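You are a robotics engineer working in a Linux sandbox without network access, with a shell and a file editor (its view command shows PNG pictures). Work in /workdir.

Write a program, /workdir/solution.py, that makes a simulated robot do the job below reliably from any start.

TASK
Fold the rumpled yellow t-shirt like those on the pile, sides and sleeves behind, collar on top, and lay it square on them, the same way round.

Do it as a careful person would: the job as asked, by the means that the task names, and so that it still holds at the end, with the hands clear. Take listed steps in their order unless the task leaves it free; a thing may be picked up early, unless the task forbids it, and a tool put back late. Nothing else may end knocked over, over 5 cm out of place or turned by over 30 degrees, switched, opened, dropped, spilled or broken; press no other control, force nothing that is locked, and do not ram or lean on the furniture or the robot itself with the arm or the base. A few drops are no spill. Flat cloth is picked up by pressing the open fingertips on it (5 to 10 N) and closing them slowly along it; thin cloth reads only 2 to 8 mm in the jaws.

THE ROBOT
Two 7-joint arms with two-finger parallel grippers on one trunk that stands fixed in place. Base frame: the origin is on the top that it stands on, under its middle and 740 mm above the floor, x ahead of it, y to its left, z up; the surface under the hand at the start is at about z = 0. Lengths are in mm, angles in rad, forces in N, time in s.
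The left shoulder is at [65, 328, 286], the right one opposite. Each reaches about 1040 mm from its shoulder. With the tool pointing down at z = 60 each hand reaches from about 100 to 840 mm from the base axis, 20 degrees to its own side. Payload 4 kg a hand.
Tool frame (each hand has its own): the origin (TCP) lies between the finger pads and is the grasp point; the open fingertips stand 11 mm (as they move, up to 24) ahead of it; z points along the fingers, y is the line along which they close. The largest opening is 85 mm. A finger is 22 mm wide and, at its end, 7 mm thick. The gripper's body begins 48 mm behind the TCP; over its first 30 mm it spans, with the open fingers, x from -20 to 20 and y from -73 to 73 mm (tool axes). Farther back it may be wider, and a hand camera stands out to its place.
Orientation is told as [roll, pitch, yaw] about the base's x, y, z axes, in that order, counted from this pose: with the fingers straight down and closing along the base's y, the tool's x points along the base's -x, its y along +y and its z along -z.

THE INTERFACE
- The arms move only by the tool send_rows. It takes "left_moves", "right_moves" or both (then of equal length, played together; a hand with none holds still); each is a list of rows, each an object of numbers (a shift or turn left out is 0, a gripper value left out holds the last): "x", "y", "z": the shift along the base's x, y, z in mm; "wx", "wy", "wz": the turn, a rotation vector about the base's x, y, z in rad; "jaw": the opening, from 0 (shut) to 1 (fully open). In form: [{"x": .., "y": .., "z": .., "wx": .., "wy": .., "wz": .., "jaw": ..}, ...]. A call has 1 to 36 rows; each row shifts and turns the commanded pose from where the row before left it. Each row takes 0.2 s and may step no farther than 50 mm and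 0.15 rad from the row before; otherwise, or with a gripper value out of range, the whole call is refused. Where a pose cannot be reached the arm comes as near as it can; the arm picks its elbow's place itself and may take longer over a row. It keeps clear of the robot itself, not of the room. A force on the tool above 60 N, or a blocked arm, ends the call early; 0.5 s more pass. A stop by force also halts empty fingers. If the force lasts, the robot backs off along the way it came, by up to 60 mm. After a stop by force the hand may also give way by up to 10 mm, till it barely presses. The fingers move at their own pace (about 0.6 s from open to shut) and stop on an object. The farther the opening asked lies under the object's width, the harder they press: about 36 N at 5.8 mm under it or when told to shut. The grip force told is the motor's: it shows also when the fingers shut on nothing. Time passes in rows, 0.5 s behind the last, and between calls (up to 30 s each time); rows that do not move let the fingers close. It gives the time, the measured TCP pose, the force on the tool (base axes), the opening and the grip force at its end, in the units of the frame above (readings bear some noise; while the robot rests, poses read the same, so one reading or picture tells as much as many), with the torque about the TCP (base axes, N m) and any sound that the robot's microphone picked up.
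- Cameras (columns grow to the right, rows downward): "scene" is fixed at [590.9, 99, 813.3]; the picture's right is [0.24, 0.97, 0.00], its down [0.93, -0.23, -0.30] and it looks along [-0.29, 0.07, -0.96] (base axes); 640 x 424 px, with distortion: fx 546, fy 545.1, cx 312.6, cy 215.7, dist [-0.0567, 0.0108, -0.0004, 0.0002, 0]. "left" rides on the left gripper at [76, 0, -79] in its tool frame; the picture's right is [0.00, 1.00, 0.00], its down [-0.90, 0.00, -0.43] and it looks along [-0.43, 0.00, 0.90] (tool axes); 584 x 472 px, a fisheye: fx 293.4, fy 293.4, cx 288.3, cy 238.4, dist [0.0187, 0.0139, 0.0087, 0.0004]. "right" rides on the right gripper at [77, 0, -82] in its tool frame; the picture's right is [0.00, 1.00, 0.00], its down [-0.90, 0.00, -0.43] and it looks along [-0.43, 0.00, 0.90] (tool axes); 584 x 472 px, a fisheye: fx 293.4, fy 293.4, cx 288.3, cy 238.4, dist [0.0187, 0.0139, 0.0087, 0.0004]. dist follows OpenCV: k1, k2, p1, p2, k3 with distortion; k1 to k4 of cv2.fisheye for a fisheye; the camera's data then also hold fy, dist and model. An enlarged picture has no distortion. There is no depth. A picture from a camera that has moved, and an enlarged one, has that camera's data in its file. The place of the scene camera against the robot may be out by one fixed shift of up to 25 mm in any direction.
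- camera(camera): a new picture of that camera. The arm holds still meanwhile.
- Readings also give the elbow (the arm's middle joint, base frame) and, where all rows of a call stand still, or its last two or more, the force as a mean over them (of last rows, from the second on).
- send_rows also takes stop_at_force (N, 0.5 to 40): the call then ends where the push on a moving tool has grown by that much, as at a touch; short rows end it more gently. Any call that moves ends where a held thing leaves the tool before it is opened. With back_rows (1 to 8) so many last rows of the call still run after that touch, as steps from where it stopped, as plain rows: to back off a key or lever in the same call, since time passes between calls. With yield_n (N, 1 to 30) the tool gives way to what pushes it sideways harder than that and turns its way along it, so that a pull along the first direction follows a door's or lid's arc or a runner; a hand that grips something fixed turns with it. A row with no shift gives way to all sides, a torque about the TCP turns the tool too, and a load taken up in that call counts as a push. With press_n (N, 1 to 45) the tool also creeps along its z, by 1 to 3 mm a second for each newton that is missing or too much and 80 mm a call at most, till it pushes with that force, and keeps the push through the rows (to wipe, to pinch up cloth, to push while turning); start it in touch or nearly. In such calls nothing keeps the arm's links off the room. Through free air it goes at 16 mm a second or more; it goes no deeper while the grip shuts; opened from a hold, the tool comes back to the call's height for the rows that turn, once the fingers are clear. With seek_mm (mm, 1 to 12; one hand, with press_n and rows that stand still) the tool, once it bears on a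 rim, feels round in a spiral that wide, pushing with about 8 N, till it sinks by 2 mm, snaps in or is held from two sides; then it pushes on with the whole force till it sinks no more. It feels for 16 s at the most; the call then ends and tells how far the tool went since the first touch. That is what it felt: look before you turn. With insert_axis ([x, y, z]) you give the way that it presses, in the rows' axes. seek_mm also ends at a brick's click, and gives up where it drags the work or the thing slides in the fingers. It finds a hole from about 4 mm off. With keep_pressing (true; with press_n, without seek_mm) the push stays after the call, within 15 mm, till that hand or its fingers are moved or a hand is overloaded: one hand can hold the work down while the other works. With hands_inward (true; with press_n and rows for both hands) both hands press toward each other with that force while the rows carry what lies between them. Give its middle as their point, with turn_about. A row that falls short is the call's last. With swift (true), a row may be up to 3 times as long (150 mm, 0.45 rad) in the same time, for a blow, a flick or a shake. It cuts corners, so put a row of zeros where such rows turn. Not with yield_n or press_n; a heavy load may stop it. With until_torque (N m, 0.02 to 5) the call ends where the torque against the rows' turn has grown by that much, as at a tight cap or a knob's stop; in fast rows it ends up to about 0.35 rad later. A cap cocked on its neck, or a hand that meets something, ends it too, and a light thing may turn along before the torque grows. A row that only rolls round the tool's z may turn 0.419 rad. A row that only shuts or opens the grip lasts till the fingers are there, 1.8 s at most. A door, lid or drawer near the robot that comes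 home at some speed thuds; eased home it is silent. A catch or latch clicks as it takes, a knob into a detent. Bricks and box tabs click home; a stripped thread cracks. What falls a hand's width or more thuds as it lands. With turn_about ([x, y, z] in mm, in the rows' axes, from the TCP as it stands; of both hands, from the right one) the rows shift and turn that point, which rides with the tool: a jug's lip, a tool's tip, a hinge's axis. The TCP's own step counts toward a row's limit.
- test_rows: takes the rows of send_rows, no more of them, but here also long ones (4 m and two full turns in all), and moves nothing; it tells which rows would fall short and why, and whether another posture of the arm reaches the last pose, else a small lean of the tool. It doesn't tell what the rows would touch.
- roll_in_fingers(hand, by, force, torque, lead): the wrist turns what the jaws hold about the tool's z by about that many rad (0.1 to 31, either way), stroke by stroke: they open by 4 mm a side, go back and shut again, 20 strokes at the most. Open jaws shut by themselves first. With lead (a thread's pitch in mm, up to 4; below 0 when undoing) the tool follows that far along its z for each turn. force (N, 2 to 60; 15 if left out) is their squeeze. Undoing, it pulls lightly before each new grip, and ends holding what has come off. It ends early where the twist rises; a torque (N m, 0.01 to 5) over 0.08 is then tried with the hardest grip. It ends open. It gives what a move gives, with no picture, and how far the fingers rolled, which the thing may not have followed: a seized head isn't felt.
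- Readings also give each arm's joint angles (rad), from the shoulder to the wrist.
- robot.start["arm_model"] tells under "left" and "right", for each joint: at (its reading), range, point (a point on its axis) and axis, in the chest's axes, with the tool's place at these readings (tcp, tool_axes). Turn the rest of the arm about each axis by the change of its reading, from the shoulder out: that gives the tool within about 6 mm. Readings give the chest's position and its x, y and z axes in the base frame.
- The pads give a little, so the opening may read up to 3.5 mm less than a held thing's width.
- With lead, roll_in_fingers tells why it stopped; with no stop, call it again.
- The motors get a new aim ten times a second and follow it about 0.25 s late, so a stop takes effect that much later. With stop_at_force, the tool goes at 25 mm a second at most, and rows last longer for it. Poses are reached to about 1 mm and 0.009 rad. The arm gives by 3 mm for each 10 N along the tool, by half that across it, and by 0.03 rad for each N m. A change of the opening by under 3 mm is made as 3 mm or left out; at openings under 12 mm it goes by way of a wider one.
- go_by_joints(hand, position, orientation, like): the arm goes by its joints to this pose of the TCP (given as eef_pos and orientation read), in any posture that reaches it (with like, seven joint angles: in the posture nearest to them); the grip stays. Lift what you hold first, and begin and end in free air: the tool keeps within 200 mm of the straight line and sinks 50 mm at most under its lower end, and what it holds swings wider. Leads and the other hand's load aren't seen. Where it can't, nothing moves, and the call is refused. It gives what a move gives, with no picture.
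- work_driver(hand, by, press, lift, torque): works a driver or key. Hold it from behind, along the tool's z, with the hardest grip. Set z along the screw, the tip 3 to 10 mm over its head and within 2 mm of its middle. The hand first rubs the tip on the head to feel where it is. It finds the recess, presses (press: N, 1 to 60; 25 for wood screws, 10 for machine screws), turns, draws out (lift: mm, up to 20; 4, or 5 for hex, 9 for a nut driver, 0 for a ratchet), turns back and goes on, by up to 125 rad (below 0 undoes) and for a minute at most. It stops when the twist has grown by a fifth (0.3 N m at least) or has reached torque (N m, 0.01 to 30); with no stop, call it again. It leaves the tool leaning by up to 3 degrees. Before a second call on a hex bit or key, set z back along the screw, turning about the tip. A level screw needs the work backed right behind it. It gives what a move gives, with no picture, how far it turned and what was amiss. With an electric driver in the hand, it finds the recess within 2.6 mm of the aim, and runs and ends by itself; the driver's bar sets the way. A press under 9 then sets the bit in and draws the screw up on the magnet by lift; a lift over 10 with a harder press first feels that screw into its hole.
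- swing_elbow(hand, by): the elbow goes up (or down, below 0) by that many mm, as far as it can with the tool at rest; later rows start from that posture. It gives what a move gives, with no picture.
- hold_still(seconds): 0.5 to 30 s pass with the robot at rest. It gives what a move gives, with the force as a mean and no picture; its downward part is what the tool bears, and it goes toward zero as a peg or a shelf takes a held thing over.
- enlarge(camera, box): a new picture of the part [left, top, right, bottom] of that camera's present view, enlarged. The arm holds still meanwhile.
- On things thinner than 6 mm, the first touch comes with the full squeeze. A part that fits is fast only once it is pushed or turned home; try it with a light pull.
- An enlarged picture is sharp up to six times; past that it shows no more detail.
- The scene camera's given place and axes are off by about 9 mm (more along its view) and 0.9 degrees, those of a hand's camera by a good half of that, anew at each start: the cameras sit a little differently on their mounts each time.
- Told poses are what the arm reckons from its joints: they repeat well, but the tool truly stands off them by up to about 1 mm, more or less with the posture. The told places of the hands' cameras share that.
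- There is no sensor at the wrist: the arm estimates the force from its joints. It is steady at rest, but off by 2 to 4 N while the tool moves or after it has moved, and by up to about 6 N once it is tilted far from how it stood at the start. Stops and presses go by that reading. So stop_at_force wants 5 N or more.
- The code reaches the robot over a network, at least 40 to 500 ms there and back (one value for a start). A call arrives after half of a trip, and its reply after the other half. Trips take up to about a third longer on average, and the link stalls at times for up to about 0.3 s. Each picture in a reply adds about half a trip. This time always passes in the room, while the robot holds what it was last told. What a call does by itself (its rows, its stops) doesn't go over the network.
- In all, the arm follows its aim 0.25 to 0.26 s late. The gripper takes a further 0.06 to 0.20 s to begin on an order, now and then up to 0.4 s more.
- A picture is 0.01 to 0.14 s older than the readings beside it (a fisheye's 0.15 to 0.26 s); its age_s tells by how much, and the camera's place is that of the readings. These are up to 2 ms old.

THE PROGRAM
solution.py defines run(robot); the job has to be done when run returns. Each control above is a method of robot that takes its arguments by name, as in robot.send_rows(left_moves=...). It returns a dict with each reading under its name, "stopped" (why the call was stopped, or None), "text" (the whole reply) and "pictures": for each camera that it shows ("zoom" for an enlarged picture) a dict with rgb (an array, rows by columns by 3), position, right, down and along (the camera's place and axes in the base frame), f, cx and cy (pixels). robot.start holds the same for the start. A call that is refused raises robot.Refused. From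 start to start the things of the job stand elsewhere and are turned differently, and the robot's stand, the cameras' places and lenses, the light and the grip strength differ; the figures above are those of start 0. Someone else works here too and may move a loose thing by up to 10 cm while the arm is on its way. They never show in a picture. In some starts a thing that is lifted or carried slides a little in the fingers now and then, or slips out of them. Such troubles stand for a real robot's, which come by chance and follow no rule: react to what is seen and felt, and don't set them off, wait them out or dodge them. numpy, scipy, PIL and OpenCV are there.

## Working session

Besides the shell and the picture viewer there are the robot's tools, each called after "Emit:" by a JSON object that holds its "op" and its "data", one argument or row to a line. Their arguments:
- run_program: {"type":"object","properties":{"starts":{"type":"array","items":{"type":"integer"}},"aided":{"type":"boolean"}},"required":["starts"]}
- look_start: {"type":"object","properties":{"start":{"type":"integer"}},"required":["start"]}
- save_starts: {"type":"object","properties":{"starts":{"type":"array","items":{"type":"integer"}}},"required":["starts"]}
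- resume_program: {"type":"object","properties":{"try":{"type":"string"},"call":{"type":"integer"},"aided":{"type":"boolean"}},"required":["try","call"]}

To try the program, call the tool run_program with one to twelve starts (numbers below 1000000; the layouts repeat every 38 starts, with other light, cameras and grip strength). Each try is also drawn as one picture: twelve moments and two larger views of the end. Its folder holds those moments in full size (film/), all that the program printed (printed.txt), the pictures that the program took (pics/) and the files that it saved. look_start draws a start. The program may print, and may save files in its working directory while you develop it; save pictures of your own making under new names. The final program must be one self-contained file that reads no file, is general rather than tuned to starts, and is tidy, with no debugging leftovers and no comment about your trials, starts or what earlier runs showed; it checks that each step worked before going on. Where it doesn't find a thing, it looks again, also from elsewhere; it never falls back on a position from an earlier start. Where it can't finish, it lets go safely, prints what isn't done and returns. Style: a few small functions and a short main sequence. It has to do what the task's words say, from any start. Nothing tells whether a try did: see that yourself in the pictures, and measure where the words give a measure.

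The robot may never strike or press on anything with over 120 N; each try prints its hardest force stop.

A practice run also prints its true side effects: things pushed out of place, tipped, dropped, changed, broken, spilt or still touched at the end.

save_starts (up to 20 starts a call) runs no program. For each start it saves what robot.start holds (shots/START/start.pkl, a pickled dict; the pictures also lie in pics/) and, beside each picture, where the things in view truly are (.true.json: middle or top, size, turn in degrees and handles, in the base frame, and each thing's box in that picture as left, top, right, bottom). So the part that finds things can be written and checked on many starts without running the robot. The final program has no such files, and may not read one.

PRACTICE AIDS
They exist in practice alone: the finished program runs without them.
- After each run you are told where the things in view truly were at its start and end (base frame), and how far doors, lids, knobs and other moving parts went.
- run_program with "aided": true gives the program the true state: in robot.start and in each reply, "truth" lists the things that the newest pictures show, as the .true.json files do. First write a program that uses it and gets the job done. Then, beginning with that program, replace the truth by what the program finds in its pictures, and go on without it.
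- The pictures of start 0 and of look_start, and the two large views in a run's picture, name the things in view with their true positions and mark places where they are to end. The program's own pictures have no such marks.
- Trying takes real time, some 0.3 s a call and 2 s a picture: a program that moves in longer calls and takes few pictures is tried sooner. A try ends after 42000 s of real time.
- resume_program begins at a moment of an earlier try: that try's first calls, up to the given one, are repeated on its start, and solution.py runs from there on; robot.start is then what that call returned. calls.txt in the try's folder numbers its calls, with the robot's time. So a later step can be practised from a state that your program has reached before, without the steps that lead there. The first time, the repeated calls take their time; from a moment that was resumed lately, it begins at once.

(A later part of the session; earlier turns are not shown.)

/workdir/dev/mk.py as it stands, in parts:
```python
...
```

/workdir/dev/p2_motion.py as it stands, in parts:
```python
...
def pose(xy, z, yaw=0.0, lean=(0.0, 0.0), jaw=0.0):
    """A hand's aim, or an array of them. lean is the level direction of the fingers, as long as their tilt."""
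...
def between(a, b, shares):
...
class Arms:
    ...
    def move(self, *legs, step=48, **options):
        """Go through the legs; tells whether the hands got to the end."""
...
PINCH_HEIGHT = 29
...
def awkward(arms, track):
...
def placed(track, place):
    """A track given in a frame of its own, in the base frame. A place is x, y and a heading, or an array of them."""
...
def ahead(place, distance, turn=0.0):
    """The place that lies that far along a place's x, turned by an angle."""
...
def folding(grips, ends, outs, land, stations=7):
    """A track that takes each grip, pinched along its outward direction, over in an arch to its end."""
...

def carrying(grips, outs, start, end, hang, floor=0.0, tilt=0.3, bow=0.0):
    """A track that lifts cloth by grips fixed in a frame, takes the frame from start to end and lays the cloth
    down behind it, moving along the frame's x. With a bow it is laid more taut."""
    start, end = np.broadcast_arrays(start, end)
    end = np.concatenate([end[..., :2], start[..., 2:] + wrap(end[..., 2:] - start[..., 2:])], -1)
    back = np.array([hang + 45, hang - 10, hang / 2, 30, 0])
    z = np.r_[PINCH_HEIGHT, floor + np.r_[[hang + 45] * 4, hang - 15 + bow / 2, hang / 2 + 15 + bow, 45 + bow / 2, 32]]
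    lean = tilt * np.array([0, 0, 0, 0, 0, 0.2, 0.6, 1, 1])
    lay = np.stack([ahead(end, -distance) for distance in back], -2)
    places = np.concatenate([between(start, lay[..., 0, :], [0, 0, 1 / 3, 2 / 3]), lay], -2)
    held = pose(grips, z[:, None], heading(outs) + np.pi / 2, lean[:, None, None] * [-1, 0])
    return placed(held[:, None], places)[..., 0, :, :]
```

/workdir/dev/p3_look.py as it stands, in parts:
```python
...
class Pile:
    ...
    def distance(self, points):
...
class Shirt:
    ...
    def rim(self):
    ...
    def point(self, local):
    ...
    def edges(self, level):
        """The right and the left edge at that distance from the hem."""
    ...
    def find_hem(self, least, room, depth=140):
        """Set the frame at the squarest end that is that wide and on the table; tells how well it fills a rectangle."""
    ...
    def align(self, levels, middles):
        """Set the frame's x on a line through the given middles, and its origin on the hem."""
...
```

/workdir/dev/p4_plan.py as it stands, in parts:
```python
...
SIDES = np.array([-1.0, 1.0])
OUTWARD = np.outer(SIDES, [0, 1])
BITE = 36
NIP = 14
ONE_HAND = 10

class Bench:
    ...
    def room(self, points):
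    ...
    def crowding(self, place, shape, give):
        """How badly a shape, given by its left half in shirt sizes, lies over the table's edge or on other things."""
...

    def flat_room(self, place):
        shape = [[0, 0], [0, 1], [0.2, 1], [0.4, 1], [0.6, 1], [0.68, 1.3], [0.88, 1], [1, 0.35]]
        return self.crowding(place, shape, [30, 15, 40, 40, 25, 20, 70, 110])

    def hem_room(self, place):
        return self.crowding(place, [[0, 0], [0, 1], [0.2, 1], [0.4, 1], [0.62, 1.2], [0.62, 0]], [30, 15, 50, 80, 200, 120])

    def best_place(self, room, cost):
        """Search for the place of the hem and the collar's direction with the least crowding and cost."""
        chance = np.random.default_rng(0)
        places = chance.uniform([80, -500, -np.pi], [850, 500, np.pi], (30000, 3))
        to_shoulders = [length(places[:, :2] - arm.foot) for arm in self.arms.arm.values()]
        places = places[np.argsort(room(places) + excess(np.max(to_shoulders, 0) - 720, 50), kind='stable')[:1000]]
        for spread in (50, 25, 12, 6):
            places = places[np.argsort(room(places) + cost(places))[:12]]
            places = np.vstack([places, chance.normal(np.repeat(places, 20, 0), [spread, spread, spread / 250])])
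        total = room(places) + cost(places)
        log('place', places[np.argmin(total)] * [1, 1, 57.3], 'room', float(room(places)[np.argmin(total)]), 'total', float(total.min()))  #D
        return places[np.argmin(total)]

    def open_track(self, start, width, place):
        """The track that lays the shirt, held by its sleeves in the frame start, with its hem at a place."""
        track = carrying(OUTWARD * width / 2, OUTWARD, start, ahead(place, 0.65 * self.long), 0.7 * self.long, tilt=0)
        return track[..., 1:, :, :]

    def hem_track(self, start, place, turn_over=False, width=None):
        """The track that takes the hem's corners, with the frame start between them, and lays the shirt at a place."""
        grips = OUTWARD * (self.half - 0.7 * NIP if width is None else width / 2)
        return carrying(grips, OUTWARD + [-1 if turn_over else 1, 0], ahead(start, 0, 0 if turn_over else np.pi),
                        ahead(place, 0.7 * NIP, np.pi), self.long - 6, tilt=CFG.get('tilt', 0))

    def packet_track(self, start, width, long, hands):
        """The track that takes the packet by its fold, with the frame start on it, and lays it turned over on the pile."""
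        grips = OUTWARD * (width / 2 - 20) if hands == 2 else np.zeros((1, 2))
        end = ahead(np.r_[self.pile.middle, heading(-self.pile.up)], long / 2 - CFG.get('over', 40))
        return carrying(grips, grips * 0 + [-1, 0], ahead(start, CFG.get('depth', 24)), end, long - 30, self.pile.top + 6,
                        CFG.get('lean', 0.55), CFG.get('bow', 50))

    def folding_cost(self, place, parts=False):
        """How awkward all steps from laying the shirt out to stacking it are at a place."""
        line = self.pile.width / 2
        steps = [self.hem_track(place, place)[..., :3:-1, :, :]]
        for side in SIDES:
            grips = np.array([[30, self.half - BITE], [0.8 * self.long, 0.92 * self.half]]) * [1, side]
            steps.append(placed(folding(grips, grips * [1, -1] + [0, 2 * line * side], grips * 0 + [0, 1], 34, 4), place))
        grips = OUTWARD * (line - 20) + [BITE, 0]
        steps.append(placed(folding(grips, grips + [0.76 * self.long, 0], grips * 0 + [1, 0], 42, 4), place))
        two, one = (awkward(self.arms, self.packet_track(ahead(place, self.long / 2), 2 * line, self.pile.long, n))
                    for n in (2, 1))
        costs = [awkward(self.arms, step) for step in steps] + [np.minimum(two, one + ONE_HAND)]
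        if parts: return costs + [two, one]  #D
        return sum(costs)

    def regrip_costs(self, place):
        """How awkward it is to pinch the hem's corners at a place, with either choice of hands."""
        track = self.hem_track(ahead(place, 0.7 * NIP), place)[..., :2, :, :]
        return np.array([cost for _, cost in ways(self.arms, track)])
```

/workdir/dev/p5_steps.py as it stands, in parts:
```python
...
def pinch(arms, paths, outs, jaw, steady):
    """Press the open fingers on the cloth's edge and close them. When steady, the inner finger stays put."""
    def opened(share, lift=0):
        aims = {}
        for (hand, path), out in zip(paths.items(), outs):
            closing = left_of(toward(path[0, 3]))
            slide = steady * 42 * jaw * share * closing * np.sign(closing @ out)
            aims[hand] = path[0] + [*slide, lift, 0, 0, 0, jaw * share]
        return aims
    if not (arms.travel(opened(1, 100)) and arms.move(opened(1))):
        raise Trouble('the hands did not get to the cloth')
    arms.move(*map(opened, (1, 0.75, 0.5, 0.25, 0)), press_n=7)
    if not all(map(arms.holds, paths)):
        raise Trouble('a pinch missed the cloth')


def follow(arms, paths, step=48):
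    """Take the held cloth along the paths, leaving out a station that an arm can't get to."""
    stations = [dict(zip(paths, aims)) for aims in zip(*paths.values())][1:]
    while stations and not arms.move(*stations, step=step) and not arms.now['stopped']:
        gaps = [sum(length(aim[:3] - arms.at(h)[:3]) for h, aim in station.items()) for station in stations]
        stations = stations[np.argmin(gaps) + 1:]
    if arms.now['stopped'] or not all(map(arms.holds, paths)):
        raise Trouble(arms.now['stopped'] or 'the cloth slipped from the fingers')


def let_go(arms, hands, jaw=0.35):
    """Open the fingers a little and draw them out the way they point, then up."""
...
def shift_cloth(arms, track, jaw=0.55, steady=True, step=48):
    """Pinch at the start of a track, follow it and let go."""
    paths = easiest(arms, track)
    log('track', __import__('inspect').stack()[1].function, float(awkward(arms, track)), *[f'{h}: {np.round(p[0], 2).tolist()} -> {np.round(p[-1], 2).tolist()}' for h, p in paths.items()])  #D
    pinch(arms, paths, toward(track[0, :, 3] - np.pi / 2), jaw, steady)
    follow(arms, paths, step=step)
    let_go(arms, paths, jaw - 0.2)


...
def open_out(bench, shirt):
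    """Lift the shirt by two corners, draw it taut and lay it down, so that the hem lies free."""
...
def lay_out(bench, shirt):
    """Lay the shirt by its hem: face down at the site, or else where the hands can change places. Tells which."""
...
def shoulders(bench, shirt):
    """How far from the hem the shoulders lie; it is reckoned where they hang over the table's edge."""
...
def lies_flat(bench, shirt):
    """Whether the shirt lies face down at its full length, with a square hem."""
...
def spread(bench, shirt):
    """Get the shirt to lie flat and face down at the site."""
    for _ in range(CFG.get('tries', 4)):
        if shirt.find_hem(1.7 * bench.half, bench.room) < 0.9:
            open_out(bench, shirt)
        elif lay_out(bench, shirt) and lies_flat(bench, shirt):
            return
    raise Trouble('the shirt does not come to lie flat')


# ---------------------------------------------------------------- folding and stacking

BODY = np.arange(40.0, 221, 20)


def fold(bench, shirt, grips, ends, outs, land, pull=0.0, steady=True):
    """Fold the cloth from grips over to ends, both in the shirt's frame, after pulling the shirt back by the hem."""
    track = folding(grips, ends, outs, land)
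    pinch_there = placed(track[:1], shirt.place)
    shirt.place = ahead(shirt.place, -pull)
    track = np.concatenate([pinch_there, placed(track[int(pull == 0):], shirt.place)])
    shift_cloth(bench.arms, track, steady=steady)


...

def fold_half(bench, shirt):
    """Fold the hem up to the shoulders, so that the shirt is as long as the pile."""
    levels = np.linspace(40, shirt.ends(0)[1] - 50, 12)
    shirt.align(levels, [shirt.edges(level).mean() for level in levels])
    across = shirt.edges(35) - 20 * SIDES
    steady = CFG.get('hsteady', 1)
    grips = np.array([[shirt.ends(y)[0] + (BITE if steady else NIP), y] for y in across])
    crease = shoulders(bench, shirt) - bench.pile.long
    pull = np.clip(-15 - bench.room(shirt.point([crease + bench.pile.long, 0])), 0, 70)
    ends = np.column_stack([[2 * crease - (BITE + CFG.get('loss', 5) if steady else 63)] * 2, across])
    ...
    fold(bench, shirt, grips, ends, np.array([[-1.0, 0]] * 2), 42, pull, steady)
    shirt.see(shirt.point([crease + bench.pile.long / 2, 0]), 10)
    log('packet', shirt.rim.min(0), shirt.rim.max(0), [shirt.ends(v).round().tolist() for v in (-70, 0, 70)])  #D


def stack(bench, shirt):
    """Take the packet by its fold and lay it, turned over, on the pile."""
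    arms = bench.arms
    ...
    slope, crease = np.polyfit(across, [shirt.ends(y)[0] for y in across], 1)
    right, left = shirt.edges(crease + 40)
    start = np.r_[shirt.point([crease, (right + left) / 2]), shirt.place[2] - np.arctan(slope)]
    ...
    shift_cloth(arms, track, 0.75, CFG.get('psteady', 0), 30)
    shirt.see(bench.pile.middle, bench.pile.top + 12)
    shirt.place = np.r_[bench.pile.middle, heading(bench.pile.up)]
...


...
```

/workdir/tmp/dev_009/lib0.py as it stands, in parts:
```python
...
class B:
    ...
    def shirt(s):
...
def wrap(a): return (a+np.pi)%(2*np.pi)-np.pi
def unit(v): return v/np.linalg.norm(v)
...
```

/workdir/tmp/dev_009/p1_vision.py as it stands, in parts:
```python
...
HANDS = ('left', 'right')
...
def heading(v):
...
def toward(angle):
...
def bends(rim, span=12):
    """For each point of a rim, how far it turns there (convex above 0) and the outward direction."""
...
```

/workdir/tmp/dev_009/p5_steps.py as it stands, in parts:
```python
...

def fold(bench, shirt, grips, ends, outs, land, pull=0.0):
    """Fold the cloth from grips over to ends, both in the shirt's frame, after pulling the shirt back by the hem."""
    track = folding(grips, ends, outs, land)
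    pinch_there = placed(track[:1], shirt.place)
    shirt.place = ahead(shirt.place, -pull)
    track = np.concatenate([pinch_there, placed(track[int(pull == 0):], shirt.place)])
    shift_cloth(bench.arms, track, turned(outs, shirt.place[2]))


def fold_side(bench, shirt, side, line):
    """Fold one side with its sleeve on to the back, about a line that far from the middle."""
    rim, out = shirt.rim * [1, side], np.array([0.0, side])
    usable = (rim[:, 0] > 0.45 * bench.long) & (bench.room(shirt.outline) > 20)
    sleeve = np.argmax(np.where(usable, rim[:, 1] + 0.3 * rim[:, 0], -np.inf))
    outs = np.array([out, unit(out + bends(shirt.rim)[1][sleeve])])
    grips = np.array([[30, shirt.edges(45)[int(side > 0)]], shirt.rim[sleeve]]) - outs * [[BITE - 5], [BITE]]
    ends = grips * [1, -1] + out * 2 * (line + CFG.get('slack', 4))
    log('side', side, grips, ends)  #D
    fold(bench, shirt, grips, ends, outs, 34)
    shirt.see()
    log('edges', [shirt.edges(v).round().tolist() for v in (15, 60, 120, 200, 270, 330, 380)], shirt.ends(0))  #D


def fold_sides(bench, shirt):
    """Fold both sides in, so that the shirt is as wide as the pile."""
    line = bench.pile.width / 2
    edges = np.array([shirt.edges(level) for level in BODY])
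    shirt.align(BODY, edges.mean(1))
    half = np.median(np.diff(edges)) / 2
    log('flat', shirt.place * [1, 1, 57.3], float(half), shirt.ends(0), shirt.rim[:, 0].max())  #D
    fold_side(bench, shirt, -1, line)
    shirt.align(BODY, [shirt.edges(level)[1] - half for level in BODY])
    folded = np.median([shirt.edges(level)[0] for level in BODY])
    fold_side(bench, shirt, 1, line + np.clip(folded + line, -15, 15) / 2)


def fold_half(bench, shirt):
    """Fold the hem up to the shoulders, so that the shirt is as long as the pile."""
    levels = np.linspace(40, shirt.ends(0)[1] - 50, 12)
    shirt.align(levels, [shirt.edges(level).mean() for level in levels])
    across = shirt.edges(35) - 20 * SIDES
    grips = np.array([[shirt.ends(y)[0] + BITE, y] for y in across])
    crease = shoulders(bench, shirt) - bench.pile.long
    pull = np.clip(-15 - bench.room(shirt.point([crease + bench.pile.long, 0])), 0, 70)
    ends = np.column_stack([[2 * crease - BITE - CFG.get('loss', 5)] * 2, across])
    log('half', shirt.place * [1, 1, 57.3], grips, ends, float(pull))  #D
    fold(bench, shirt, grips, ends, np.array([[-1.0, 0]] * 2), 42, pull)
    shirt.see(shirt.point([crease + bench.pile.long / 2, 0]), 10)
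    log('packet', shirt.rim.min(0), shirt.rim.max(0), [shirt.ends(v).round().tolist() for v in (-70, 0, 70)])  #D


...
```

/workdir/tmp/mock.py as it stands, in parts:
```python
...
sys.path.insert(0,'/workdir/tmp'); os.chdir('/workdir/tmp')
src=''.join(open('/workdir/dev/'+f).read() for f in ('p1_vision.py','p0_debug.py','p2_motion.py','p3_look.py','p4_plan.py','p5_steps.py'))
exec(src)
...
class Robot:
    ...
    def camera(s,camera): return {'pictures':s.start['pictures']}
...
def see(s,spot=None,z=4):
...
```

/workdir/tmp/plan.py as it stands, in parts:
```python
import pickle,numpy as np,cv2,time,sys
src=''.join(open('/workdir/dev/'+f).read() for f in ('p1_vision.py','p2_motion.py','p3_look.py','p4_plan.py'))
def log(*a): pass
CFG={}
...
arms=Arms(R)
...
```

```bash
cd /workdir/dev; cat > ed.py <<'E'
def sub(f,a,b,new):
    s=open(f).read(); i=s.index(a); j=s.index(b,i) if b else len(s); open(f,'w').write(s[:i]+new+s[j:])
def rep(f,a,b):
    s=open(f).read(); assert s.count(a)==1,(f,a,s.count(a)); open(f,'w').write(s.replace(a,b))
E
python3 - <<'E'
from ed import *
sub('p2_motion.py','def carrying(',None,'''def carrying(grips, outs, start, end, lay):
    """A track that lifts cloth by grips fixed in a frame, takes the frame from start to end and lays the cloth down
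    behind it. lay tells for the last stations how far short of the end they are, their height and their backward lean."""
    start, end = np.broadcast_arrays(start, end)
    end = np.concatenate([end[..., :2], start[..., 2:] + wrap(end[..., 2:] - start[..., 2:])], -1)
    back, z, lean = np.transpose(lay)
    z, lean = np.r_[PINCH_HEIGHT, [z[0] + 15] * 3, z], np.r_[np.array([0, 0, 1 / 3, 2 / 3]) * lean[0], lean]
    places = np.stack([ahead(end, -distance) for distance in back], -2)
    places = np.concatenate([between(start, places[..., 0, :], [0, 0, 1 / 3, 2 / 3]), places], -2)
    held = pose(grips, z[:, None], heading(outs) + np.pi / 2, lean[:, None, None] * [-1, 0])
    return placed(held[:, None], places)[..., 0, :, :]


def shirt_lay(hang, lean):
    return [[hang + 30, hang + 30, 0], [hang - 10, hang - 15, 0.2 * lean], [hang / 2, hang / 2 + 15, 0.6 * lean],
            [30, 45, lean], [0, 32, lean]]


def packet_lay(long, floor):
    lean, bow, last = CFG.get('lean', 0.6), CFG.get('bow', 0), CFG.get('last', 38)
    return [[long - 39, floor + long, lean], [long - 64, floor + long - 28, lean], [0.4 * long, floor + long - 58 + bow, lean],
            [30, floor + 78 + bow, lean], [0, floor + last, lean]]
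''')
sub('p4_plan.py','    def flat_room','    def best_place','''    def flat_room(self, place):
        shape = [[0, 0], [0, 1], [0.2, 1], [0.4, 1], [0.6, 1], [0.72, 1.4], [0.88, 1], [1, 0.35]]
        return self.crowding(place, shape, [30, 15, 40, 40, 25, 35, 70, 110])

    def hem_room(self, place):
        shape = [[0, 0], [0, 1.2], [0.2, 1.1], [0.4, 1], [0.62, 1.2], [0.62, 0]]
        return self.crowding(place, shape, [30, 12, 50, 80, 200, 120])

''')
sub('p4_plan.py','    def open_track','    def folding_cost','''    def open_track(self, start, width, place):
        """The track that lays the shirt, held by its sleeves in the frame start, with its hem at a place."""
        end = ahead(place, 0.65 * self.long)
        return carrying(OUTWARD * width / 2, OUTWARD, start, end, shirt_lay(0.7 * self.long, 0))[..., 1:, :, :]

    def hem_track(self, start, place, turn_over=False, width=None):
        """The track that takes the hem's corners, with the frame start between them, and lays the shirt at a place."""
        grips = OUTWARD * (self.half - 0.7 * NIP if width is None else width / 2)
        return carrying(grips, OUTWARD + [-1 if turn_over else 1, 0], ahead(start, 0, 0 if turn_over else np.pi),
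                        ahead(place, 0.7 * NIP, np.pi), shirt_lay(self.long - 6, CFG.get('tilt', 0.35)))

    def packet_track(self, middle, size, edge, hands):
        """The track that takes the packet by the edge in that direction and lays it turned over on the pile."""
        reach = np.min(size / 2 / (abs(toward(edge)) + 1e-9))
        grips = OUTWARD * (size[1] / 2 - 20) if hands == 2 else np.zeros((1, 2))
        start = ahead(ahead(middle, 0, edge + np.pi), CFG.get('depth', 24) - reach)
        end = ahead(np.r_[self.pile.middle, heading(self.pile.up) - edge], reach - CFG.get('over', 40))
        return carrying(grips, grips * 0 + [-1, 0], start, end, packet_lay(2 * reach, self.pile.top))

    def packet_tracks(self, middle, size):
        """The ways to take the packet to the pile, by its fold in both hands or by a side in one, with their costs."""
        tracks = [self.packet_track(middle, size, *way) for way in ((np.pi, 2), (np.pi / 2, 1), (-np.pi / 2, 1))]
        return tracks, np.array([awkward(self.arms, track) + ONE_HAND * (track.shape[-2] == 1) for track in tracks])

''')
sub('p4_plan.py','        two, one = (awk','    def regrip_costs','''        carries = self.packet_tracks(ahead(place, self.long - self.pile.long / 2), np.array([self.pile.long, 2 * line]))[1]
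        costs = [awkward(self.arms, step) for step in steps] + [carries.min(0)]
        if parts: return costs + list(carries)  #D
        return sum(costs)

''')
rep('p4_plan.py','ONE_HAND = 10','ONE_HAND = 25')
rep('p5_steps.py',"    arms.move(*map(opened, (1, 0.75, 0.5, 0.25, 0)), press_n=7)\n","    arms.move(*map(opened, [1] * 5 + list(np.linspace(1, 0, 12 if steady else 5)[1:])), press_n=7)\n")
sub('p5_steps.py','def fold(bench','def fold_half','''def fold(bench, shirt, grips, ends, outs, land, pull=0.0):
    """Fold the cloth from grips over to ends, both in the shirt's frame, after pulling the shirt back by the hem."""
    track = folding(grips, ends, outs, land)
    pinch_there = placed(track[:1], shirt.place)
    shirt.place = ahead(shirt.place, -pull)
    shift_cloth(bench.arms, np.concatenate([pinch_there, placed(track[int(pull == 0):], shirt.place)]))


def side_grips(bench, shirt, side, line):
    """Grips on the body and on the sleeve, where these lie well beyond the line, and their outward directions."""
    along, beyond = shirt.rim[:, 0], side * shirt.rim[:, 1] - line
    free = (bench.room(shirt.outline) > 15) & (bench.pile.distance(shirt.outline) > 45) & (beyond > 24) & (along > 28)
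    grips, outs = [], []
    for part, slope, follow_rim in ((along < 0.45 * bench.long, -0.2, 0), (along > 0.55 * bench.long, 0.3, 1)):
        if np.any(free & part):
            best = np.argmax(np.where(free & part, beyond + slope * along, -np.inf))
            outs.append(unit([0, side] + follow_rim * bends(shirt.rim)[1][best]))
            grips.append(shirt.rim[best] - (BITE - 3) * outs[-1])
    return np.array(grips), np.array(outs)


def fold_side(bench, shirt, side, line):
    """Fold one side with its sleeve on to the back, about a line that far from the middle."""
    other = int(side < 0)
    before = np.array([shirt.edges(level)[other] for level in BODY])
    for _ in range(3):
        grips, outs = side_grips(bench, shirt, side, line)
        if not len(grips):
            return
        ends = np.column_stack([grips[:, 0], side * np.minimum(2 * (line - CFG.get('bulge', 7)) - side * grips[:, 1], side * grips[:, 1] - 30)])
        log('side', side, grips, ends)  #D
        try:
            fold(bench, shirt, grips, ends, outs, 34)
        except Trouble as why:
            log('TROUBLE', why)  #D
            let_go(bench.arms, HANDS)
        shirt.see()
        shirt.align(BODY, [shirt.edges(level)[other] for level in BODY] - before)
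        log('edges', [shirt.edges(v).round().tolist() for v in (15, 60, 120, 200, 270, 330, 380)], shirt.ends(0))  #D


def fold_sides(bench, shirt):
    """Fold both sides in, so that the shirt is as wide as the pile."""
    line = bench.pile.width / 2
    shirt.align(BODY, [shirt.edges(level).mean() for level in BODY])
    log('flat', shirt.place * [1, 1, 57.3], shirt.edges(120), shirt.ends(0), shirt.rim[:, 0].max())  #D
    fold_side(bench, shirt, -1, line)
    folded = np.median([shirt.edges(level)[0] for level in BODY])
    fold_side(bench, shirt, 1, line + np.clip(folded + line, -15, 15) / 2)


''')
sub('p5_steps.py',"    steady = CFG.get('hsteady', 1)","    shirt.see(shirt.point([crease",'''    grips = np.array([[shirt.ends(y)[0] + BITE, y] for y in across])
    crease = shoulders(bench, shirt) - bench.pile.long
    pull = np.clip(-15 - bench.room(shirt.point([crease + bench.pile.long, 0])), 0, 70)
    ends = np.column_stack([[2 * crease - BITE - CFG.get('loss', 5)] * 2, SIDES * (bench.pile.width / 2 - 24)])
    log('half', shirt.place * [1, 1, 57.3], grips, ends, float(pull))  #D
    fold(bench, shirt, grips, ends, np.array([[-1.0, 0]] * 2), 42, pull)
''')
sub('p5_steps.py',"    right, left = shirt.edges(crease + 40)","    shirt.see(bench.pile.middle",'''    long = shoulders(bench, shirt) - crease
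    right, left = np.mean([shirt.edges(crease + share * long) for share in (0.15, 0.3, 0.5, 0.7)], 0)
    middle = np.r_[shirt.point([crease + long / 2, (right + left) / 2]), shirt.place[2] - np.arctan(slope) / 2]
    tracks, costs = bench.packet_tracks(middle, np.array([long, left - right]))
    log('carry', costs, float(slope), long, left - right)  #D
    track = tracks[np.argmin(costs + [CFG.get('two', 0), 0, 0])]
    if 'edge' in CFG: track = bench.packet_track(middle, np.array([long, left - right]), CFG['edge'], 1)  #D
    shift_cloth(arms, track, CFG.get('pjaw', 0.75), False, 30)
''')
rep('p5_steps.py',"""def follow(arms, paths, step=48):""","""def follow(arms, paths, step=48):""")
rep('p5_steps.py',"""    follow(arms, paths, step=step)
""","""    if step < 40:  #D
        follow(arms, {h: p[:5] for h, p in paths.items()}, step); paths = {h: p[4:] for h, p in paths.items()}; cv2.imwrite('y_hang.png', arms.robot.camera(camera='scene')['pictures']['scene']['rgb'][..., ::-1])  #D
    follow(arms, paths, step=step)
""")
rep('p5_steps.py',"""        if shirt.find_hem(1.7 * bench.half, bench.room) < 0.9:
            open_out(bench, shirt)
        elif lay_out(bench, shirt) and lies_flat(bench, shirt):
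            return
""","""        try:
            if shirt.find_hem(1.7 * bench.half, bench.room) < 0.9:
                open_out(bench, shirt)
            elif lay_out(bench, shirt) and lies_flat(bench, shirt):
                return
        except Trouble as why:
            log('TROUBLE', why)  #D
            let_go(bench.arms, HANDS)
            shirt.see()
""")
E
cd ../tmp; python3 plan.py | cut -c1-200;  python3 mock.py 1 2>&1 | grep -E -A6 "CRASH|rows|Trace|Error|TROU" | cut -c1-250
```

```text
13 (870, -200, 1) site [ 611.   85. -151.] room 0.0 [ 3.   0.   0.   2.7 12.1 12.1 30.  25. ] | open [347. -64.  82.] 3.4 0.0 [0.7 1.2] t 2.7
24 (960, -190, 1) site [233.  -1.   9.] room 0.0 [2.600e+00 1.000e-01 5.000e-01 1.000e-01 2.540e+01 1.631e+02 3.380e+01
 2.540e+01] | open [348.  62. -82.] 3.4 0.0 [0.7 1.2] t 3.0
18 (470, 280, 46) site [ 97.  29. -21.] room 16.9 [15.   2.   3.2  2.9  5.3  5.3 25.  25. ] | open [321.  74. -84.] 8.1 3.0 [0.7 0.9] t 2.1
2 (540, 280, 46) site [266. 142. -42.] room 9.1 [11.8  0.   0.   2.7  3.6  3.6 25.  25. ] | open [339.  78. -81.] 4.6 1.0 [0.6 1.2] t 2.1
5 (540, 350, 46) site [93.  8. 24.] room 3.1 [11.8  2.   6.1  3.   2.8  2.8 25.  25. ] | open [347. 132. -77.] 6.4 1.8 [0.7 1.6] t 2.2
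20 (540, 200, 46) site [227.  13. -28.] room 13.8 [ 6.9  0.1  0.   1.1  2.9  2.9 25.  25. ] | open [337.  38. -91.] 4.7 0.4 [1.  0.6] t 1.9
37 (610, 350, 46) site [177.  33.  17.] room 5.0 [ 4.8  0.1  1.   0.7  2.5  2.5 25.  25. ] | open [338.  88. -79.] 4.5 0.8 [0.6 1.4] t 2.2
14 (680, 280, 46) site [200.   9.  15.] room 0.3 [ 2.9  0.1  0.5  0.7  2.4  2.4 25.3 25. ] | open [347.  66. -82.] 3.5 0.1 [0.6 1.2] t 2.2
21 (680, 420, 46) site [212.  49.  28.] room 1.9 [ 4.4  0.1  0.9  1.2  4.7  4.7 25.6 25. ] | open [351.  97. -80.] 4.7 0.9 [0.7 1.3] t 2.6
27 (680, 200, 46) site [208.  -5. -14.] room 0.2 [ 2.8  0.5  0.1  0.7  2.4  2.4 25.2 25. ] | open [345.  68. -82.] 3.5 0.0 [0.7 1.1] t 2.1
22 (750, 420, 46) site [213.  32.  24.] room 0.6 [ 3.5  0.1  0.7  0.9  7.2  7.2 26.4 25. ] | open [358. -25.  84.] 3.5 0.0 [0.6 1.2] t 2.7
3 (800, 200, 46) site [242.  -0.  -9.] room 0.0 [ 2.6  0.5  0.1  0.1  6.3  6.3 26.6 25. ] | open [346.  64. -82.] 3.4 0.0 [0.7 1.1] t 2.5
12 (820, 280, 46) site [235.   2.  -9.] room 0.0 [ 2.6  0.5  0.1  0.   8.2  8.2 27.1 25. ] | open [348.  43. -84.] 3.5 0.0 [0.6 1.1] t 2.6
10 (830, 280, 46) site [237.   3.  -8.] room 0.0 [ 2.6  0.5  0.2  0.   8.8  8.8 27.3 25. ] | open [346. -64.  82.] 3.4 0.0 [0.6 1.2] t 2.7
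11 (290, 380, 91) site [173.  -2.   7.] room 5.5 [ 4.   0.1  0.5  0.6  0.8  0.8 25.  25. ] | open [ 305. -120.   73.] 9.1 1.4 [0.4 1.9] t 1.9
32 (340, 430, 91) site [185.   7.  -3.] room 1.8 [ 3.9  0.3  0.1  0.2  1.1  1.1 29.4 25. ] | open [340. -71.  82.] 3.6 0.1 [0.7 1.1] t 2.0
8 (390, 380, 91) site [208.  -7.   3.] room 0.7 [ 3.2  0.2  0.3  0.   0.9  0.9 25.  25. ] | open [347.  41. -84.] 3.4 0.0 [0.6 1.1] t 2.0
29 (440, 330, 91) site [225.   1.  -8.] room 0.1 [ 2.7  0.6  0.1  0.1  0.9  0.9 27.9 25. ] | open [344.  69. -82.] 3.5 0.0 [0.6 1.1] t 2.0
9 (490, 380, 91) site [243.   1.  -9.] room 0.0 [ 2.6  0.5  0.1  0.1  2.1  2.1 28.4 25.1] | open [346.  65. -82.] 3.4 0.0 [0.7 1.1] t 2.0
1 (540, 330, 91) site [238.   3.  -8.] room 0.0 [ 2.6  0.5  0.1  0.   2.3  2.3 28.5 25.1] | open [348.  63. -83.] 3.4 0.0 [0.7 1.1] t 2.1
4 (590, 380, 91) site [241.  -1.  -9.] room 0.0 [ 2.6  0.5  0.1  0.1  4.3  4.3 28.4 25.3] | open [346. -65.  82.] 3.4 0.0 [0.7 1.1] t 2.2
34 (590, 480, 91) site [238.   4.  -8.] room 0.0 [ 2.6  0.5  0.1  0.1  7.3  7.3 28.5 27.6] | open [347. -64.  82.] 3.4 0.0 [0.7 1.2] t 2.4
28 (260, 430, 136) site [238.  -4.   8.] room 0.0 [ 2.6  0.1  0.5  0.   4.1  4.1 32.  25. ] | open [354.  28. -84.] 3.5 0.0 [0.5 1.2] t 2.1
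0 (290, 400, 136) site [238.  -4.   8.] room 0.0 [ 2.6  0.1  0.5  0.   3.1  3.1 29.  25. ] | open [354.  28. -84.] 3.5 0.0 [0.5 1.2] t 2.0
rows 1520
```

```bash
cd /workdir/dev; python3 mk.py "{1:{},7:dict(two=99),9:dict(edge=2.45,depth=26),17:dict(lean=.9,bow=8,over=30),8:dict(pjaw=.6,depth=18,over=34),0:{},28:dict(tilt=.55),11:{},13:{},24:{},18:{},2:{}}"; python3 -c "import ast;ast.parse(open('/workdir/solution.py').read())"
```

```text
(no output)
```

Emit:
{"op": "run_program", "data": {
  "starts": [1,7,9,17,8,0,28,11,13,24,18,2],
  "aided": true
}}

```text
start 1: the program ran to its end; ended at 277 s after 106 calls; force stops 0; side effects: none; picture: runs/011_start1/film.png
truly, at the start (base frame, mm): yellow t-shirt middle [508.0, -63.0, 32.0], its own corners (two of the hem, then the upper outer ends) [[428.0, -61.0, 1.0], [501.0, -59.0, 1.0], [550.0, -165.0, 1.0], [459.0, 18.0, 1.0]], the middle of its top edge [590.0, -92.0, 5.0], 21% lying open; folded green t-shirt middle [537.0, 327.0, 31.0], turned 91.0 degrees; folded blue t-shirt middle [526.0, 334.0, 10.0], turned 89.0 degrees
truly, at the end (base frame, mm): yellow t-shirt middle [562.0, 330.0, 61.0], its own corners (two of the hem, then the upper outer ends) [[488.0, 279.0, 43.0], [528.0, 410.0, 56.0], [576.0, 311.0, 49.0], [516.0, 345.0, 60.0]], the middle of its top edge [430.0, 334.0, 43.0], 25% lying open

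start 7: the program ran to its end; ended at 295 s after 110 calls; force stops 0; side effects: none; picture: runs/011_start7/film.png
truly, at the start (base frame, mm): yellow t-shirt middle [540.0, -66.0, 32.0], its own corners (two of the hem, then the upper outer ends) [[463.0, -88.0, 1.0], [533.0, -64.0, 1.0], [609.0, -152.0, 1.0], [470.0, -3.0, 1.0]], the middle of its top edge [627.0, -70.0, 5.0], 21% lying open; folded green t-shirt middle [537.0, 326.0, 31.0], turned 91.0 degrees; folded blue t-shirt middle [526.0, 334.0, 10.0], turned 89.0 degrees
truly, at the end (base frame, mm): yellow t-shirt middle [538.0, 343.0, 66.0], its own corners (two of the hem, then the upper outer ends) [[486.0, 302.0, 43.0], [541.0, 312.0, 44.0], [465.0, 362.0, 51.0], [531.0, 392.0, 79.0]], the middle of its top edge [477.0, 390.0, 69.0], 21% lying open

start 9: the program ran to its end; ended at 313 s after 115 calls; force stops 0; side effects: none; picture: runs/011_start9/film.png
truly, at the start (base frame, mm): yellow t-shirt middle [413.0, 35.0, 32.0], its own corners (two of the hem, then the upper outer ends) [[336.0, 19.0, 1.0], [406.0, 38.0, 1.0], [478.0, -54.0, 1.0], [347.0, 103.0, 1.0]], the middle of its top edge [500.0, 26.0, 5.0], 21% lying open; folded green t-shirt middle [487.0, 377.0, 31.0], turned 91.0 degrees; folded blue t-shirt middle [476.0, 384.0, 10.0], turned 89.0 degrees
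truly, at the end (base frame, mm): yellow t-shirt middle [499.0, 347.0, 52.0], its own corners (two of the hem, then the upper outer ends) [[396.0, 260.0, 7.0], [451.0, 437.0, 49.0], [512.0, 353.0, 78.0], [497.0, 233.0, 1.0]], the middle of its top edge [411.0, 343.0, 43.0], 27% lying open

start 17: the program ran to its end; ended at 280 s after 112 calls; force stops 0; side effects: none; picture: runs/011_start17/film.png
truly, at the start (base frame, mm): yellow t-shirt middle [461.0, -48.0, 32.0], its own corners (two of the hem, then the upper outer ends) [[387.0, -20.0, 1.0], [457.0, -42.0, 1.0], [466.0, -158.0, 1.0], [443.0, 45.0, 1.0]], the middle of its top edge [529.0, -103.0, 5.0], 21% lying open; folded green t-shirt middle [487.0, 377.0, 31.0], turned 91.0 degrees; folded blue t-shirt middle [476.0, 384.0, 10.0], turned 89.0 degrees
truly, at the end (base frame, mm): yellow t-shirt middle [514.0, 384.0, 59.0], its own corners (two of the hem, then the upper outer ends) [[436.0, 305.0, 51.0], [479.0, 471.0, 32.0], [529.0, 400.0, 53.0], [505.0, 386.0, 46.0]], the middle of its top edge [366.0, 394.0, 39.0], 30% lying open

start 8: the program ran to its end; ended at 404 s after 151 calls; force stops 0; side effects: none; picture: runs/011_start8/film.png
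truly, at the start (base frame, mm): yellow t-shirt middle [415.0, -3.0, 32.0], its own corners (two of the hem, then the upper outer ends) [[336.0, -8.0, 1.0], [408.0, 1.0, 1.0], [465.0, -101.0, 1.0], [359.0, 74.0, 1.0]], the middle of its top edge [499.0, -25.0, 5.0], 20% lying open; folded green t-shirt middle [387.0, 377.0, 31.0], turned 91.0 degrees; folded blue t-shirt middle [376.0, 384.0, 10.0], turned 89.0 degrees
truly, at the end (base frame, mm): yellow t-shirt middle [389.0, 387.0, 55.0], its own corners (two of the hem, then the upper outer ends) [[302.0, 317.0, 43.0], [341.0, 477.0, 15.0], [371.0, 429.0, 56.0], [352.0, 365.0, 48.0]], the middle of its top edge [263.0, 419.0, 35.0], 30% lying open

start 0: the program ran to its end; ended at 283 s after 115 calls; force stops 0; side effects: none; picture: runs/011_start0/film.png
truly, at the start (base frame, mm): yellow t-shirt middle [493.0, 134.0, 32.0], its own corners (two of the hem, then the upper outer ends) [[433.0, 82.0, 1.0], [486.0, 133.0, 1.0], [592.0, 85.0, 1.0], [403.0, 162.0, 1.0]], the middle of its top edge [574.0, 166.0, 5.0], 21% lying open; folded green t-shirt middle [290.0, 399.0, 31.0], turned 136.0 degrees; folded blue t-shirt middle [277.0, 396.0, 10.0], turned 134.0 degrees
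truly, at the end (base frame, mm): yellow t-shirt middle [312.0, 425.0, 59.0], its own corners (two of the hem, then the upper outer ends) [[294.0, 323.0, 43.0], [231.0, 408.0, 43.0], [285.0, 448.0, 62.0], [278.0, 409.0, 75.0]], the middle of its top edge [249.0, 319.0, 43.0], 27% lying open

start 28: the program ran to its end; ended at 300 s after 118 calls; force stops 0; side effects: none; picture: runs/011_start28/film.png
truly, at the start (base frame, mm): yellow t-shirt middle [451.0, 190.0, 32.0], its own corners (two of the hem, then the upper outer ends) [[426.0, 115.0, 1.0], [445.0, 185.0, 1.0], [561.0, 200.0, 1.0], [359.0, 167.0, 1.0]], the middle of its top edge [502.0, 260.0, 5.0], 21% lying open; folded green t-shirt middle [255.0, 434.0, 31.0], turned 136.0 degrees; folded blue t-shirt middle [242.0, 432.0, 10.0], turned 134.0 degrees
truly, at the end (base frame, mm): yellow t-shirt middle [268.0, 452.0, 58.0], its own corners (two of the hem, then the upper outer ends) [[253.0, 361.0, 51.0], [183.0, 421.0, 45.0], [189.0, 458.0, 69.0], [240.0, 422.0, 71.0]], the middle of its top edge [211.0, 352.0, 43.0], 26% lying open

start 11: the program ran to its end; ended at 339 s after 124 calls; force stops 0; side effects: none; picture: runs/011_start11/film.png
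truly, at the start (base frame, mm): yellow t-shirt middle [329.0, 83.0, 32.0], its own corners (two of the hem, then the upper outer ends) [[250.0, 86.0, 1.0], [323.0, 87.0, 1.0], [368.0, -20.0, 1.0], [282.0, 165.0, 1.0]], the middle of its top edge [410.0, 52.0, 5.0], 20% lying open; folded green t-shirt middle [287.0, 377.0, 31.0], turned 91.0 degrees; folded blue t-shirt middle [276.0, 384.0, 10.0], turned 89.0 degrees
truly, at the end (base frame, mm): yellow t-shirt middle [298.0, 372.0, 55.0], its own corners (two of the hem, then the upper outer ends) [[212.0, 311.0, 43.0], [213.0, 487.0, 13.0], [295.0, 368.0, 54.0], [250.0, 409.0, 60.0]], the middle of its top edge [177.0, 336.0, 43.0], 30% lying open

start 13: the program ran to its end; ended at 220 s after 85 calls; force stops 0; side effects: none; picture: runs/011_start13/film.png
truly, at the start (base frame, mm): yellow t-shirt middle [541.0, -187.0, 32.0], its own corners (two of the hem, then the upper outer ends) [[511.0, -113.0, 1.0], [542.0, -179.0, 1.0], [463.0, -265.0, 1.0], [596.0, -110.0, 1.0]], the middle of its top edge [546.0, -273.0, 5.0], 21% lying open
truly, at the end (base frame, mm): yellow t-shirt middle [431.0, -8.0, 5.0], its own corners (two of the hem, then the upper outer ends) [[549.0, 212.0, 11.0], [654.0, -40.0, 19.0], [442.0, -184.0, 1.0], [264.0, 87.0, 1.0]], the middle of its top edge [269.0, -120.0, 2.0], 88% lying open
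Not done: the shirt does not come to lie flat

start 24: the program ran to its end; ended at 324 s after 107 calls; force stops 0; side effects: none; picture: runs/011_start24/film.png
truly, at the start (base frame, mm): yellow t-shirt middle [602.0, -162.0, 32.0], its own corners (two of the hem, then the upper outer ends) [[569.0, -90.0, 1.0], [603.0, -155.0, 1.0], [528.0, -244.0, 1.0], [654.0, -83.0, 1.0]], the middle of its top edge [611.0, -249.0, 5.0], 21% lying open
truly, at the end (base frame, mm): yellow t-shirt middle [1005.0, -200.0, 62.0], its own corners (two of the hem, then the upper outer ends) [[938.0, -147.0, 47.0], [1049.0, -105.0, 60.0], [1054.0, -203.0, 71.0], [1000.0, -181.0, 68.0]], the middle of its top edge [1034.0, -104.0, 48.0], 24% lying open

start 18: the program ran to its end; ended at 321 s after 172 calls; force stops 0; side effects: toddler tee on the floor; picture: runs/011_start18/film.png
truly, at the start (base frame, mm): yellow t-shirt middle [205.0, 72.0, 32.0], its own corners (two of the hem, then the upper outer ends) [[129.0, 96.0, 1.0], [200.0, 78.0, 1.0], [215.0, -38.0, 1.0], [181.0, 164.0, 1.0]], the middle of its top edge [275.0, 20.0, 5.0], 21% lying open; folded green t-shirt middle [469.0, 276.0, 31.0], turned 46.0 degrees; folded blue t-shirt middle [467.0, 289.0, 10.0], turned 44.0 degrees
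truly, at the end (base frame, mm): yellow t-shirt middle [132.0, -307.0, -721.0], its own corners (two of the hem, then the upper outer ends) [[-12.0, -391.0, -718.0], [98.0, -392.0, -738.0], [354.0, -263.0, -737.0], [47.0, -276.0, -699.0]], the middle of its top edge [234.0, -235.0, -738.0], 29% lying open
Not done: the shirt is not to be seen

start 2: the program ran to its end; ended at 392 s after 154 calls; force stops 0; side effects: none; picture: runs/011_start2/film.png
truly, at the start (base frame, mm): yellow t-shirt middle [310.0, 95.0, 32.0], its own corners (two of the hem, then the upper outer ends) [[237.0, 127.0, 1.0], [305.0, 101.0, 1.0], [308.0, -16.0, 1.0], [296.0, 188.0, 1.0]], the middle of its top edge [374.0, 36.0, 5.0], 21% lying open; folded green t-shirt middle [540.0, 276.0, 31.0], turned 46.0 degrees; folded blue t-shirt middle [538.0, 289.0, 10.0], turned 44.0 degrees
truly, at the end (base frame, mm): yellow t-shirt middle [546.0, 257.0, 54.0], its own corners (two of the hem, then the upper outer ends) [[409.0, 282.0, 68.0], [537.0, 417.0, 37.0], [583.0, 290.0, 60.0], [514.0, 287.0, 47.0]], the middle of its top edge [468.0, 315.0, 59.0], 32% lying open
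```

```bash
cd /workdir; python3 dev/mont.py 5 310 runs/011_start{1,17,8,0,28,11,2,7,9,24}/z_end.png; for s in 1 17 8 0 28 11 2 7 9 24; do echo "== $s"; grep -E "^(flat|edges|packet|carry|end|TROUBLE|CRASH)" runs/011_start$s/log.txt | sed -E 's/\.[0-9]+//g; s/, /,/g' | cut -c1-130; done
```

```text
== 1
flat [235,12,-10] [-154,158] [5,397] 397
edges [[-85,142],[-89,153],[-88,159],[-82,166],[-79,238],[-81,185],[-69,114]] [6,398]
edges [[-81,89],[-88,92],[-88,93],[-83,93],[-80,93],[-79,90],[-80,82]] [9,402]
packet [184,-90] [396,92] [[194,379],[188,395],[184,396]]
carry [2,28,25] -0 207 178
end [-117,-108] [121,86] fill 0
== 17
flat [238,7,-2] [-157,152] [0,387] 393
edges [[-75,75],[-81,155],[-86,154],[-85,150],[-84,205],[-80,157],[-70,100]] [15,400]
edges [[-74,69],[-80,105],[-86,112],[-86,108],[-82,103],[-79,101],[-69,95]] [14,401]
packet [179,-105] [401,102] [[182,395],[179,393],[189,385]]
carry [4,28,25] 0 218 200
end [-125,-118] [128,96] fill 0
== 8
flat [202,-1,3] [-157,158] [0,385] 396
edges [[-154,154],[-158,155],[-153,160],[-134,206],[-133,239],[-125,175],[-50,79]] [2,383]
edges [[-90,155],[-101,155],[-111,160],[-117,206],[-113,241],[-102,176],[-18,86]] [2,389]
edges [[-91,155],[-98,154],[-98,160],[-103,207],[-116,239],[-114,174],[-45,79]] [0,380]
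edges [[-75,81],[-94,92],[-98,95],[-95,97],[-96,102],[-87,94],[-30,97]] [5,394]
packet [171,-107] [392,100] [[181,362],[171,393],[183,379]]
carry [0,28,25] 0 217 199
end [-104,-118] [131,97] fill 0
== 0
flat [223,-3,12] [-155,152] [4,406] 420
edges [[-85,143],[-88,152],[-89,152],[-89,155],[-90,191],[-89,180],[-87,140]] [11,413]
edges [[-84,92],[-88,93],[-89,96],[-88,95],[-91,94],[-89,96],[-87,92]] [10,412]
packet [205,-96] [421,94] [[210,401],[206,409],[209,406]]
carry [2,28,25] -0 213 186
end [-134,-103] [105,91] fill 0
== 28
flat [249,10,-7] [-160,159] [0,420] 433
edges [[-79,150],[-85,160],[-88,159],[-89,160],[-84,160],[-86,183],[-90,175]] [1,425]
edges [[-80,93],[-85,94],[-88,96],[-88,97],[-86,92],[-89,91],[-92,85]] [0,422]
packet [212,-94] [434,94] [[215,417],[212,422],[218,426]]
carry [4,27,25] 0 220 183
end [-127,-97] [114,100] fill 0
== 11
flat [177,-2,8] [-158,155] [5,329] 354
TROUBLE the hands did not get to the cloth
edges [[-150,158],[-155,159],[-158,156],[-165,152],[-235,213],[-8,197],[0,0]] [3,330]
edges [[-83,-38],[-85,159],[-81,156],[-79,153],[-73,206],[-74,228],[0,0]] [23,354]
edges [[-84,-40],[-86,91],[-81,99],[-79,96],[-75,93],[-79,93],[43,80]] [20,356]
packet [220,-100] [426,99] [[220,413],[223,423],[231,421]]
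carry [0,25,25] 0 204 189
end [-106,-104] [125,110] fill 0
== 2
flat [287,141,-37] [-152,152] [2,320] 342
edges [[-75,152],[-82,152],[-84,151],[-81,155],[-75,171],[-84,152],[0,0]] [2,331]
edges [[-76,146],[-82,148],[-84,138],[-81,116],[-74,103],[-78,95],[0,0]] [3,332]
edges [[-75,94],[-83,150],[-85,122],[-81,89],[-74,97],[-77,100],[0,0]] [5,333]
edges [[-76,98],[-82,132],[-83,123],[-81,98],[-76,97],[-67,101],[0,0]] [4,331]
packet [214,-110] [407,109] [[221,399],[215,388],[221,404]]
carry [5,25,25] -0 212 211
end [-110,-115] [108,126] fill 0
== 7
flat [228,4,-4] [-157,155] [2,399] 411
edges [[-91,150],[-83,156],[-86,155],[-86,150],[-86,212],[-84,177],[-63,109]] [0,396]
edges [[-91,87],[-83,105],[-85,109],[-85,105],[-86,101],[-85,96],[-67,92]] [1,397]
packet [183,-97] [405,99] [[188,384],[185,397],[193,389]]
carry [2,28,25] 0 218 190
end [-115,-100] [127,86] fill 0
== 9
flat [232,0,-7] [-157,157] [1,399] 411
edges [[-70,154],[-82,155],[-87,158],[-88,156],[-89,218],[-91,177],[-92,113]] [1,400]
edges [[-68,108],[-82,113],[-86,111],[-89,109],[-89,105],[-92,102],[-91,93]] [2,404]
packet [193,-99] [410,104] [[200,400],[194,400],[196,395]]
carry [2,28,25] -0 214 199
end [-106,-96] [105,171] fill 0
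== 24
flat [239,0,-6] [-155,152] [1,382] 393
edges [[-81,151],[-85,153],[-89,153],[-90,150],[-90,192],[-86,156],[-73,98]] [3,389]
edges [[-81,91],[-85,97],[-88,100],[-91,98],[-89,93],[-86,94],[-73,87]] [1,389]
packet [174,-99] [395,97] [[180,378],[174,386],[179,389]]
carry [376,36,28] -0 219 192
CRASH Traceback (most recent call last):[ WARN:0@0.076] global loadsave.cpp:275 findDecoder imread_('runs/011_start24/z_end.png'): can't open/read file: check file path/integrity
```

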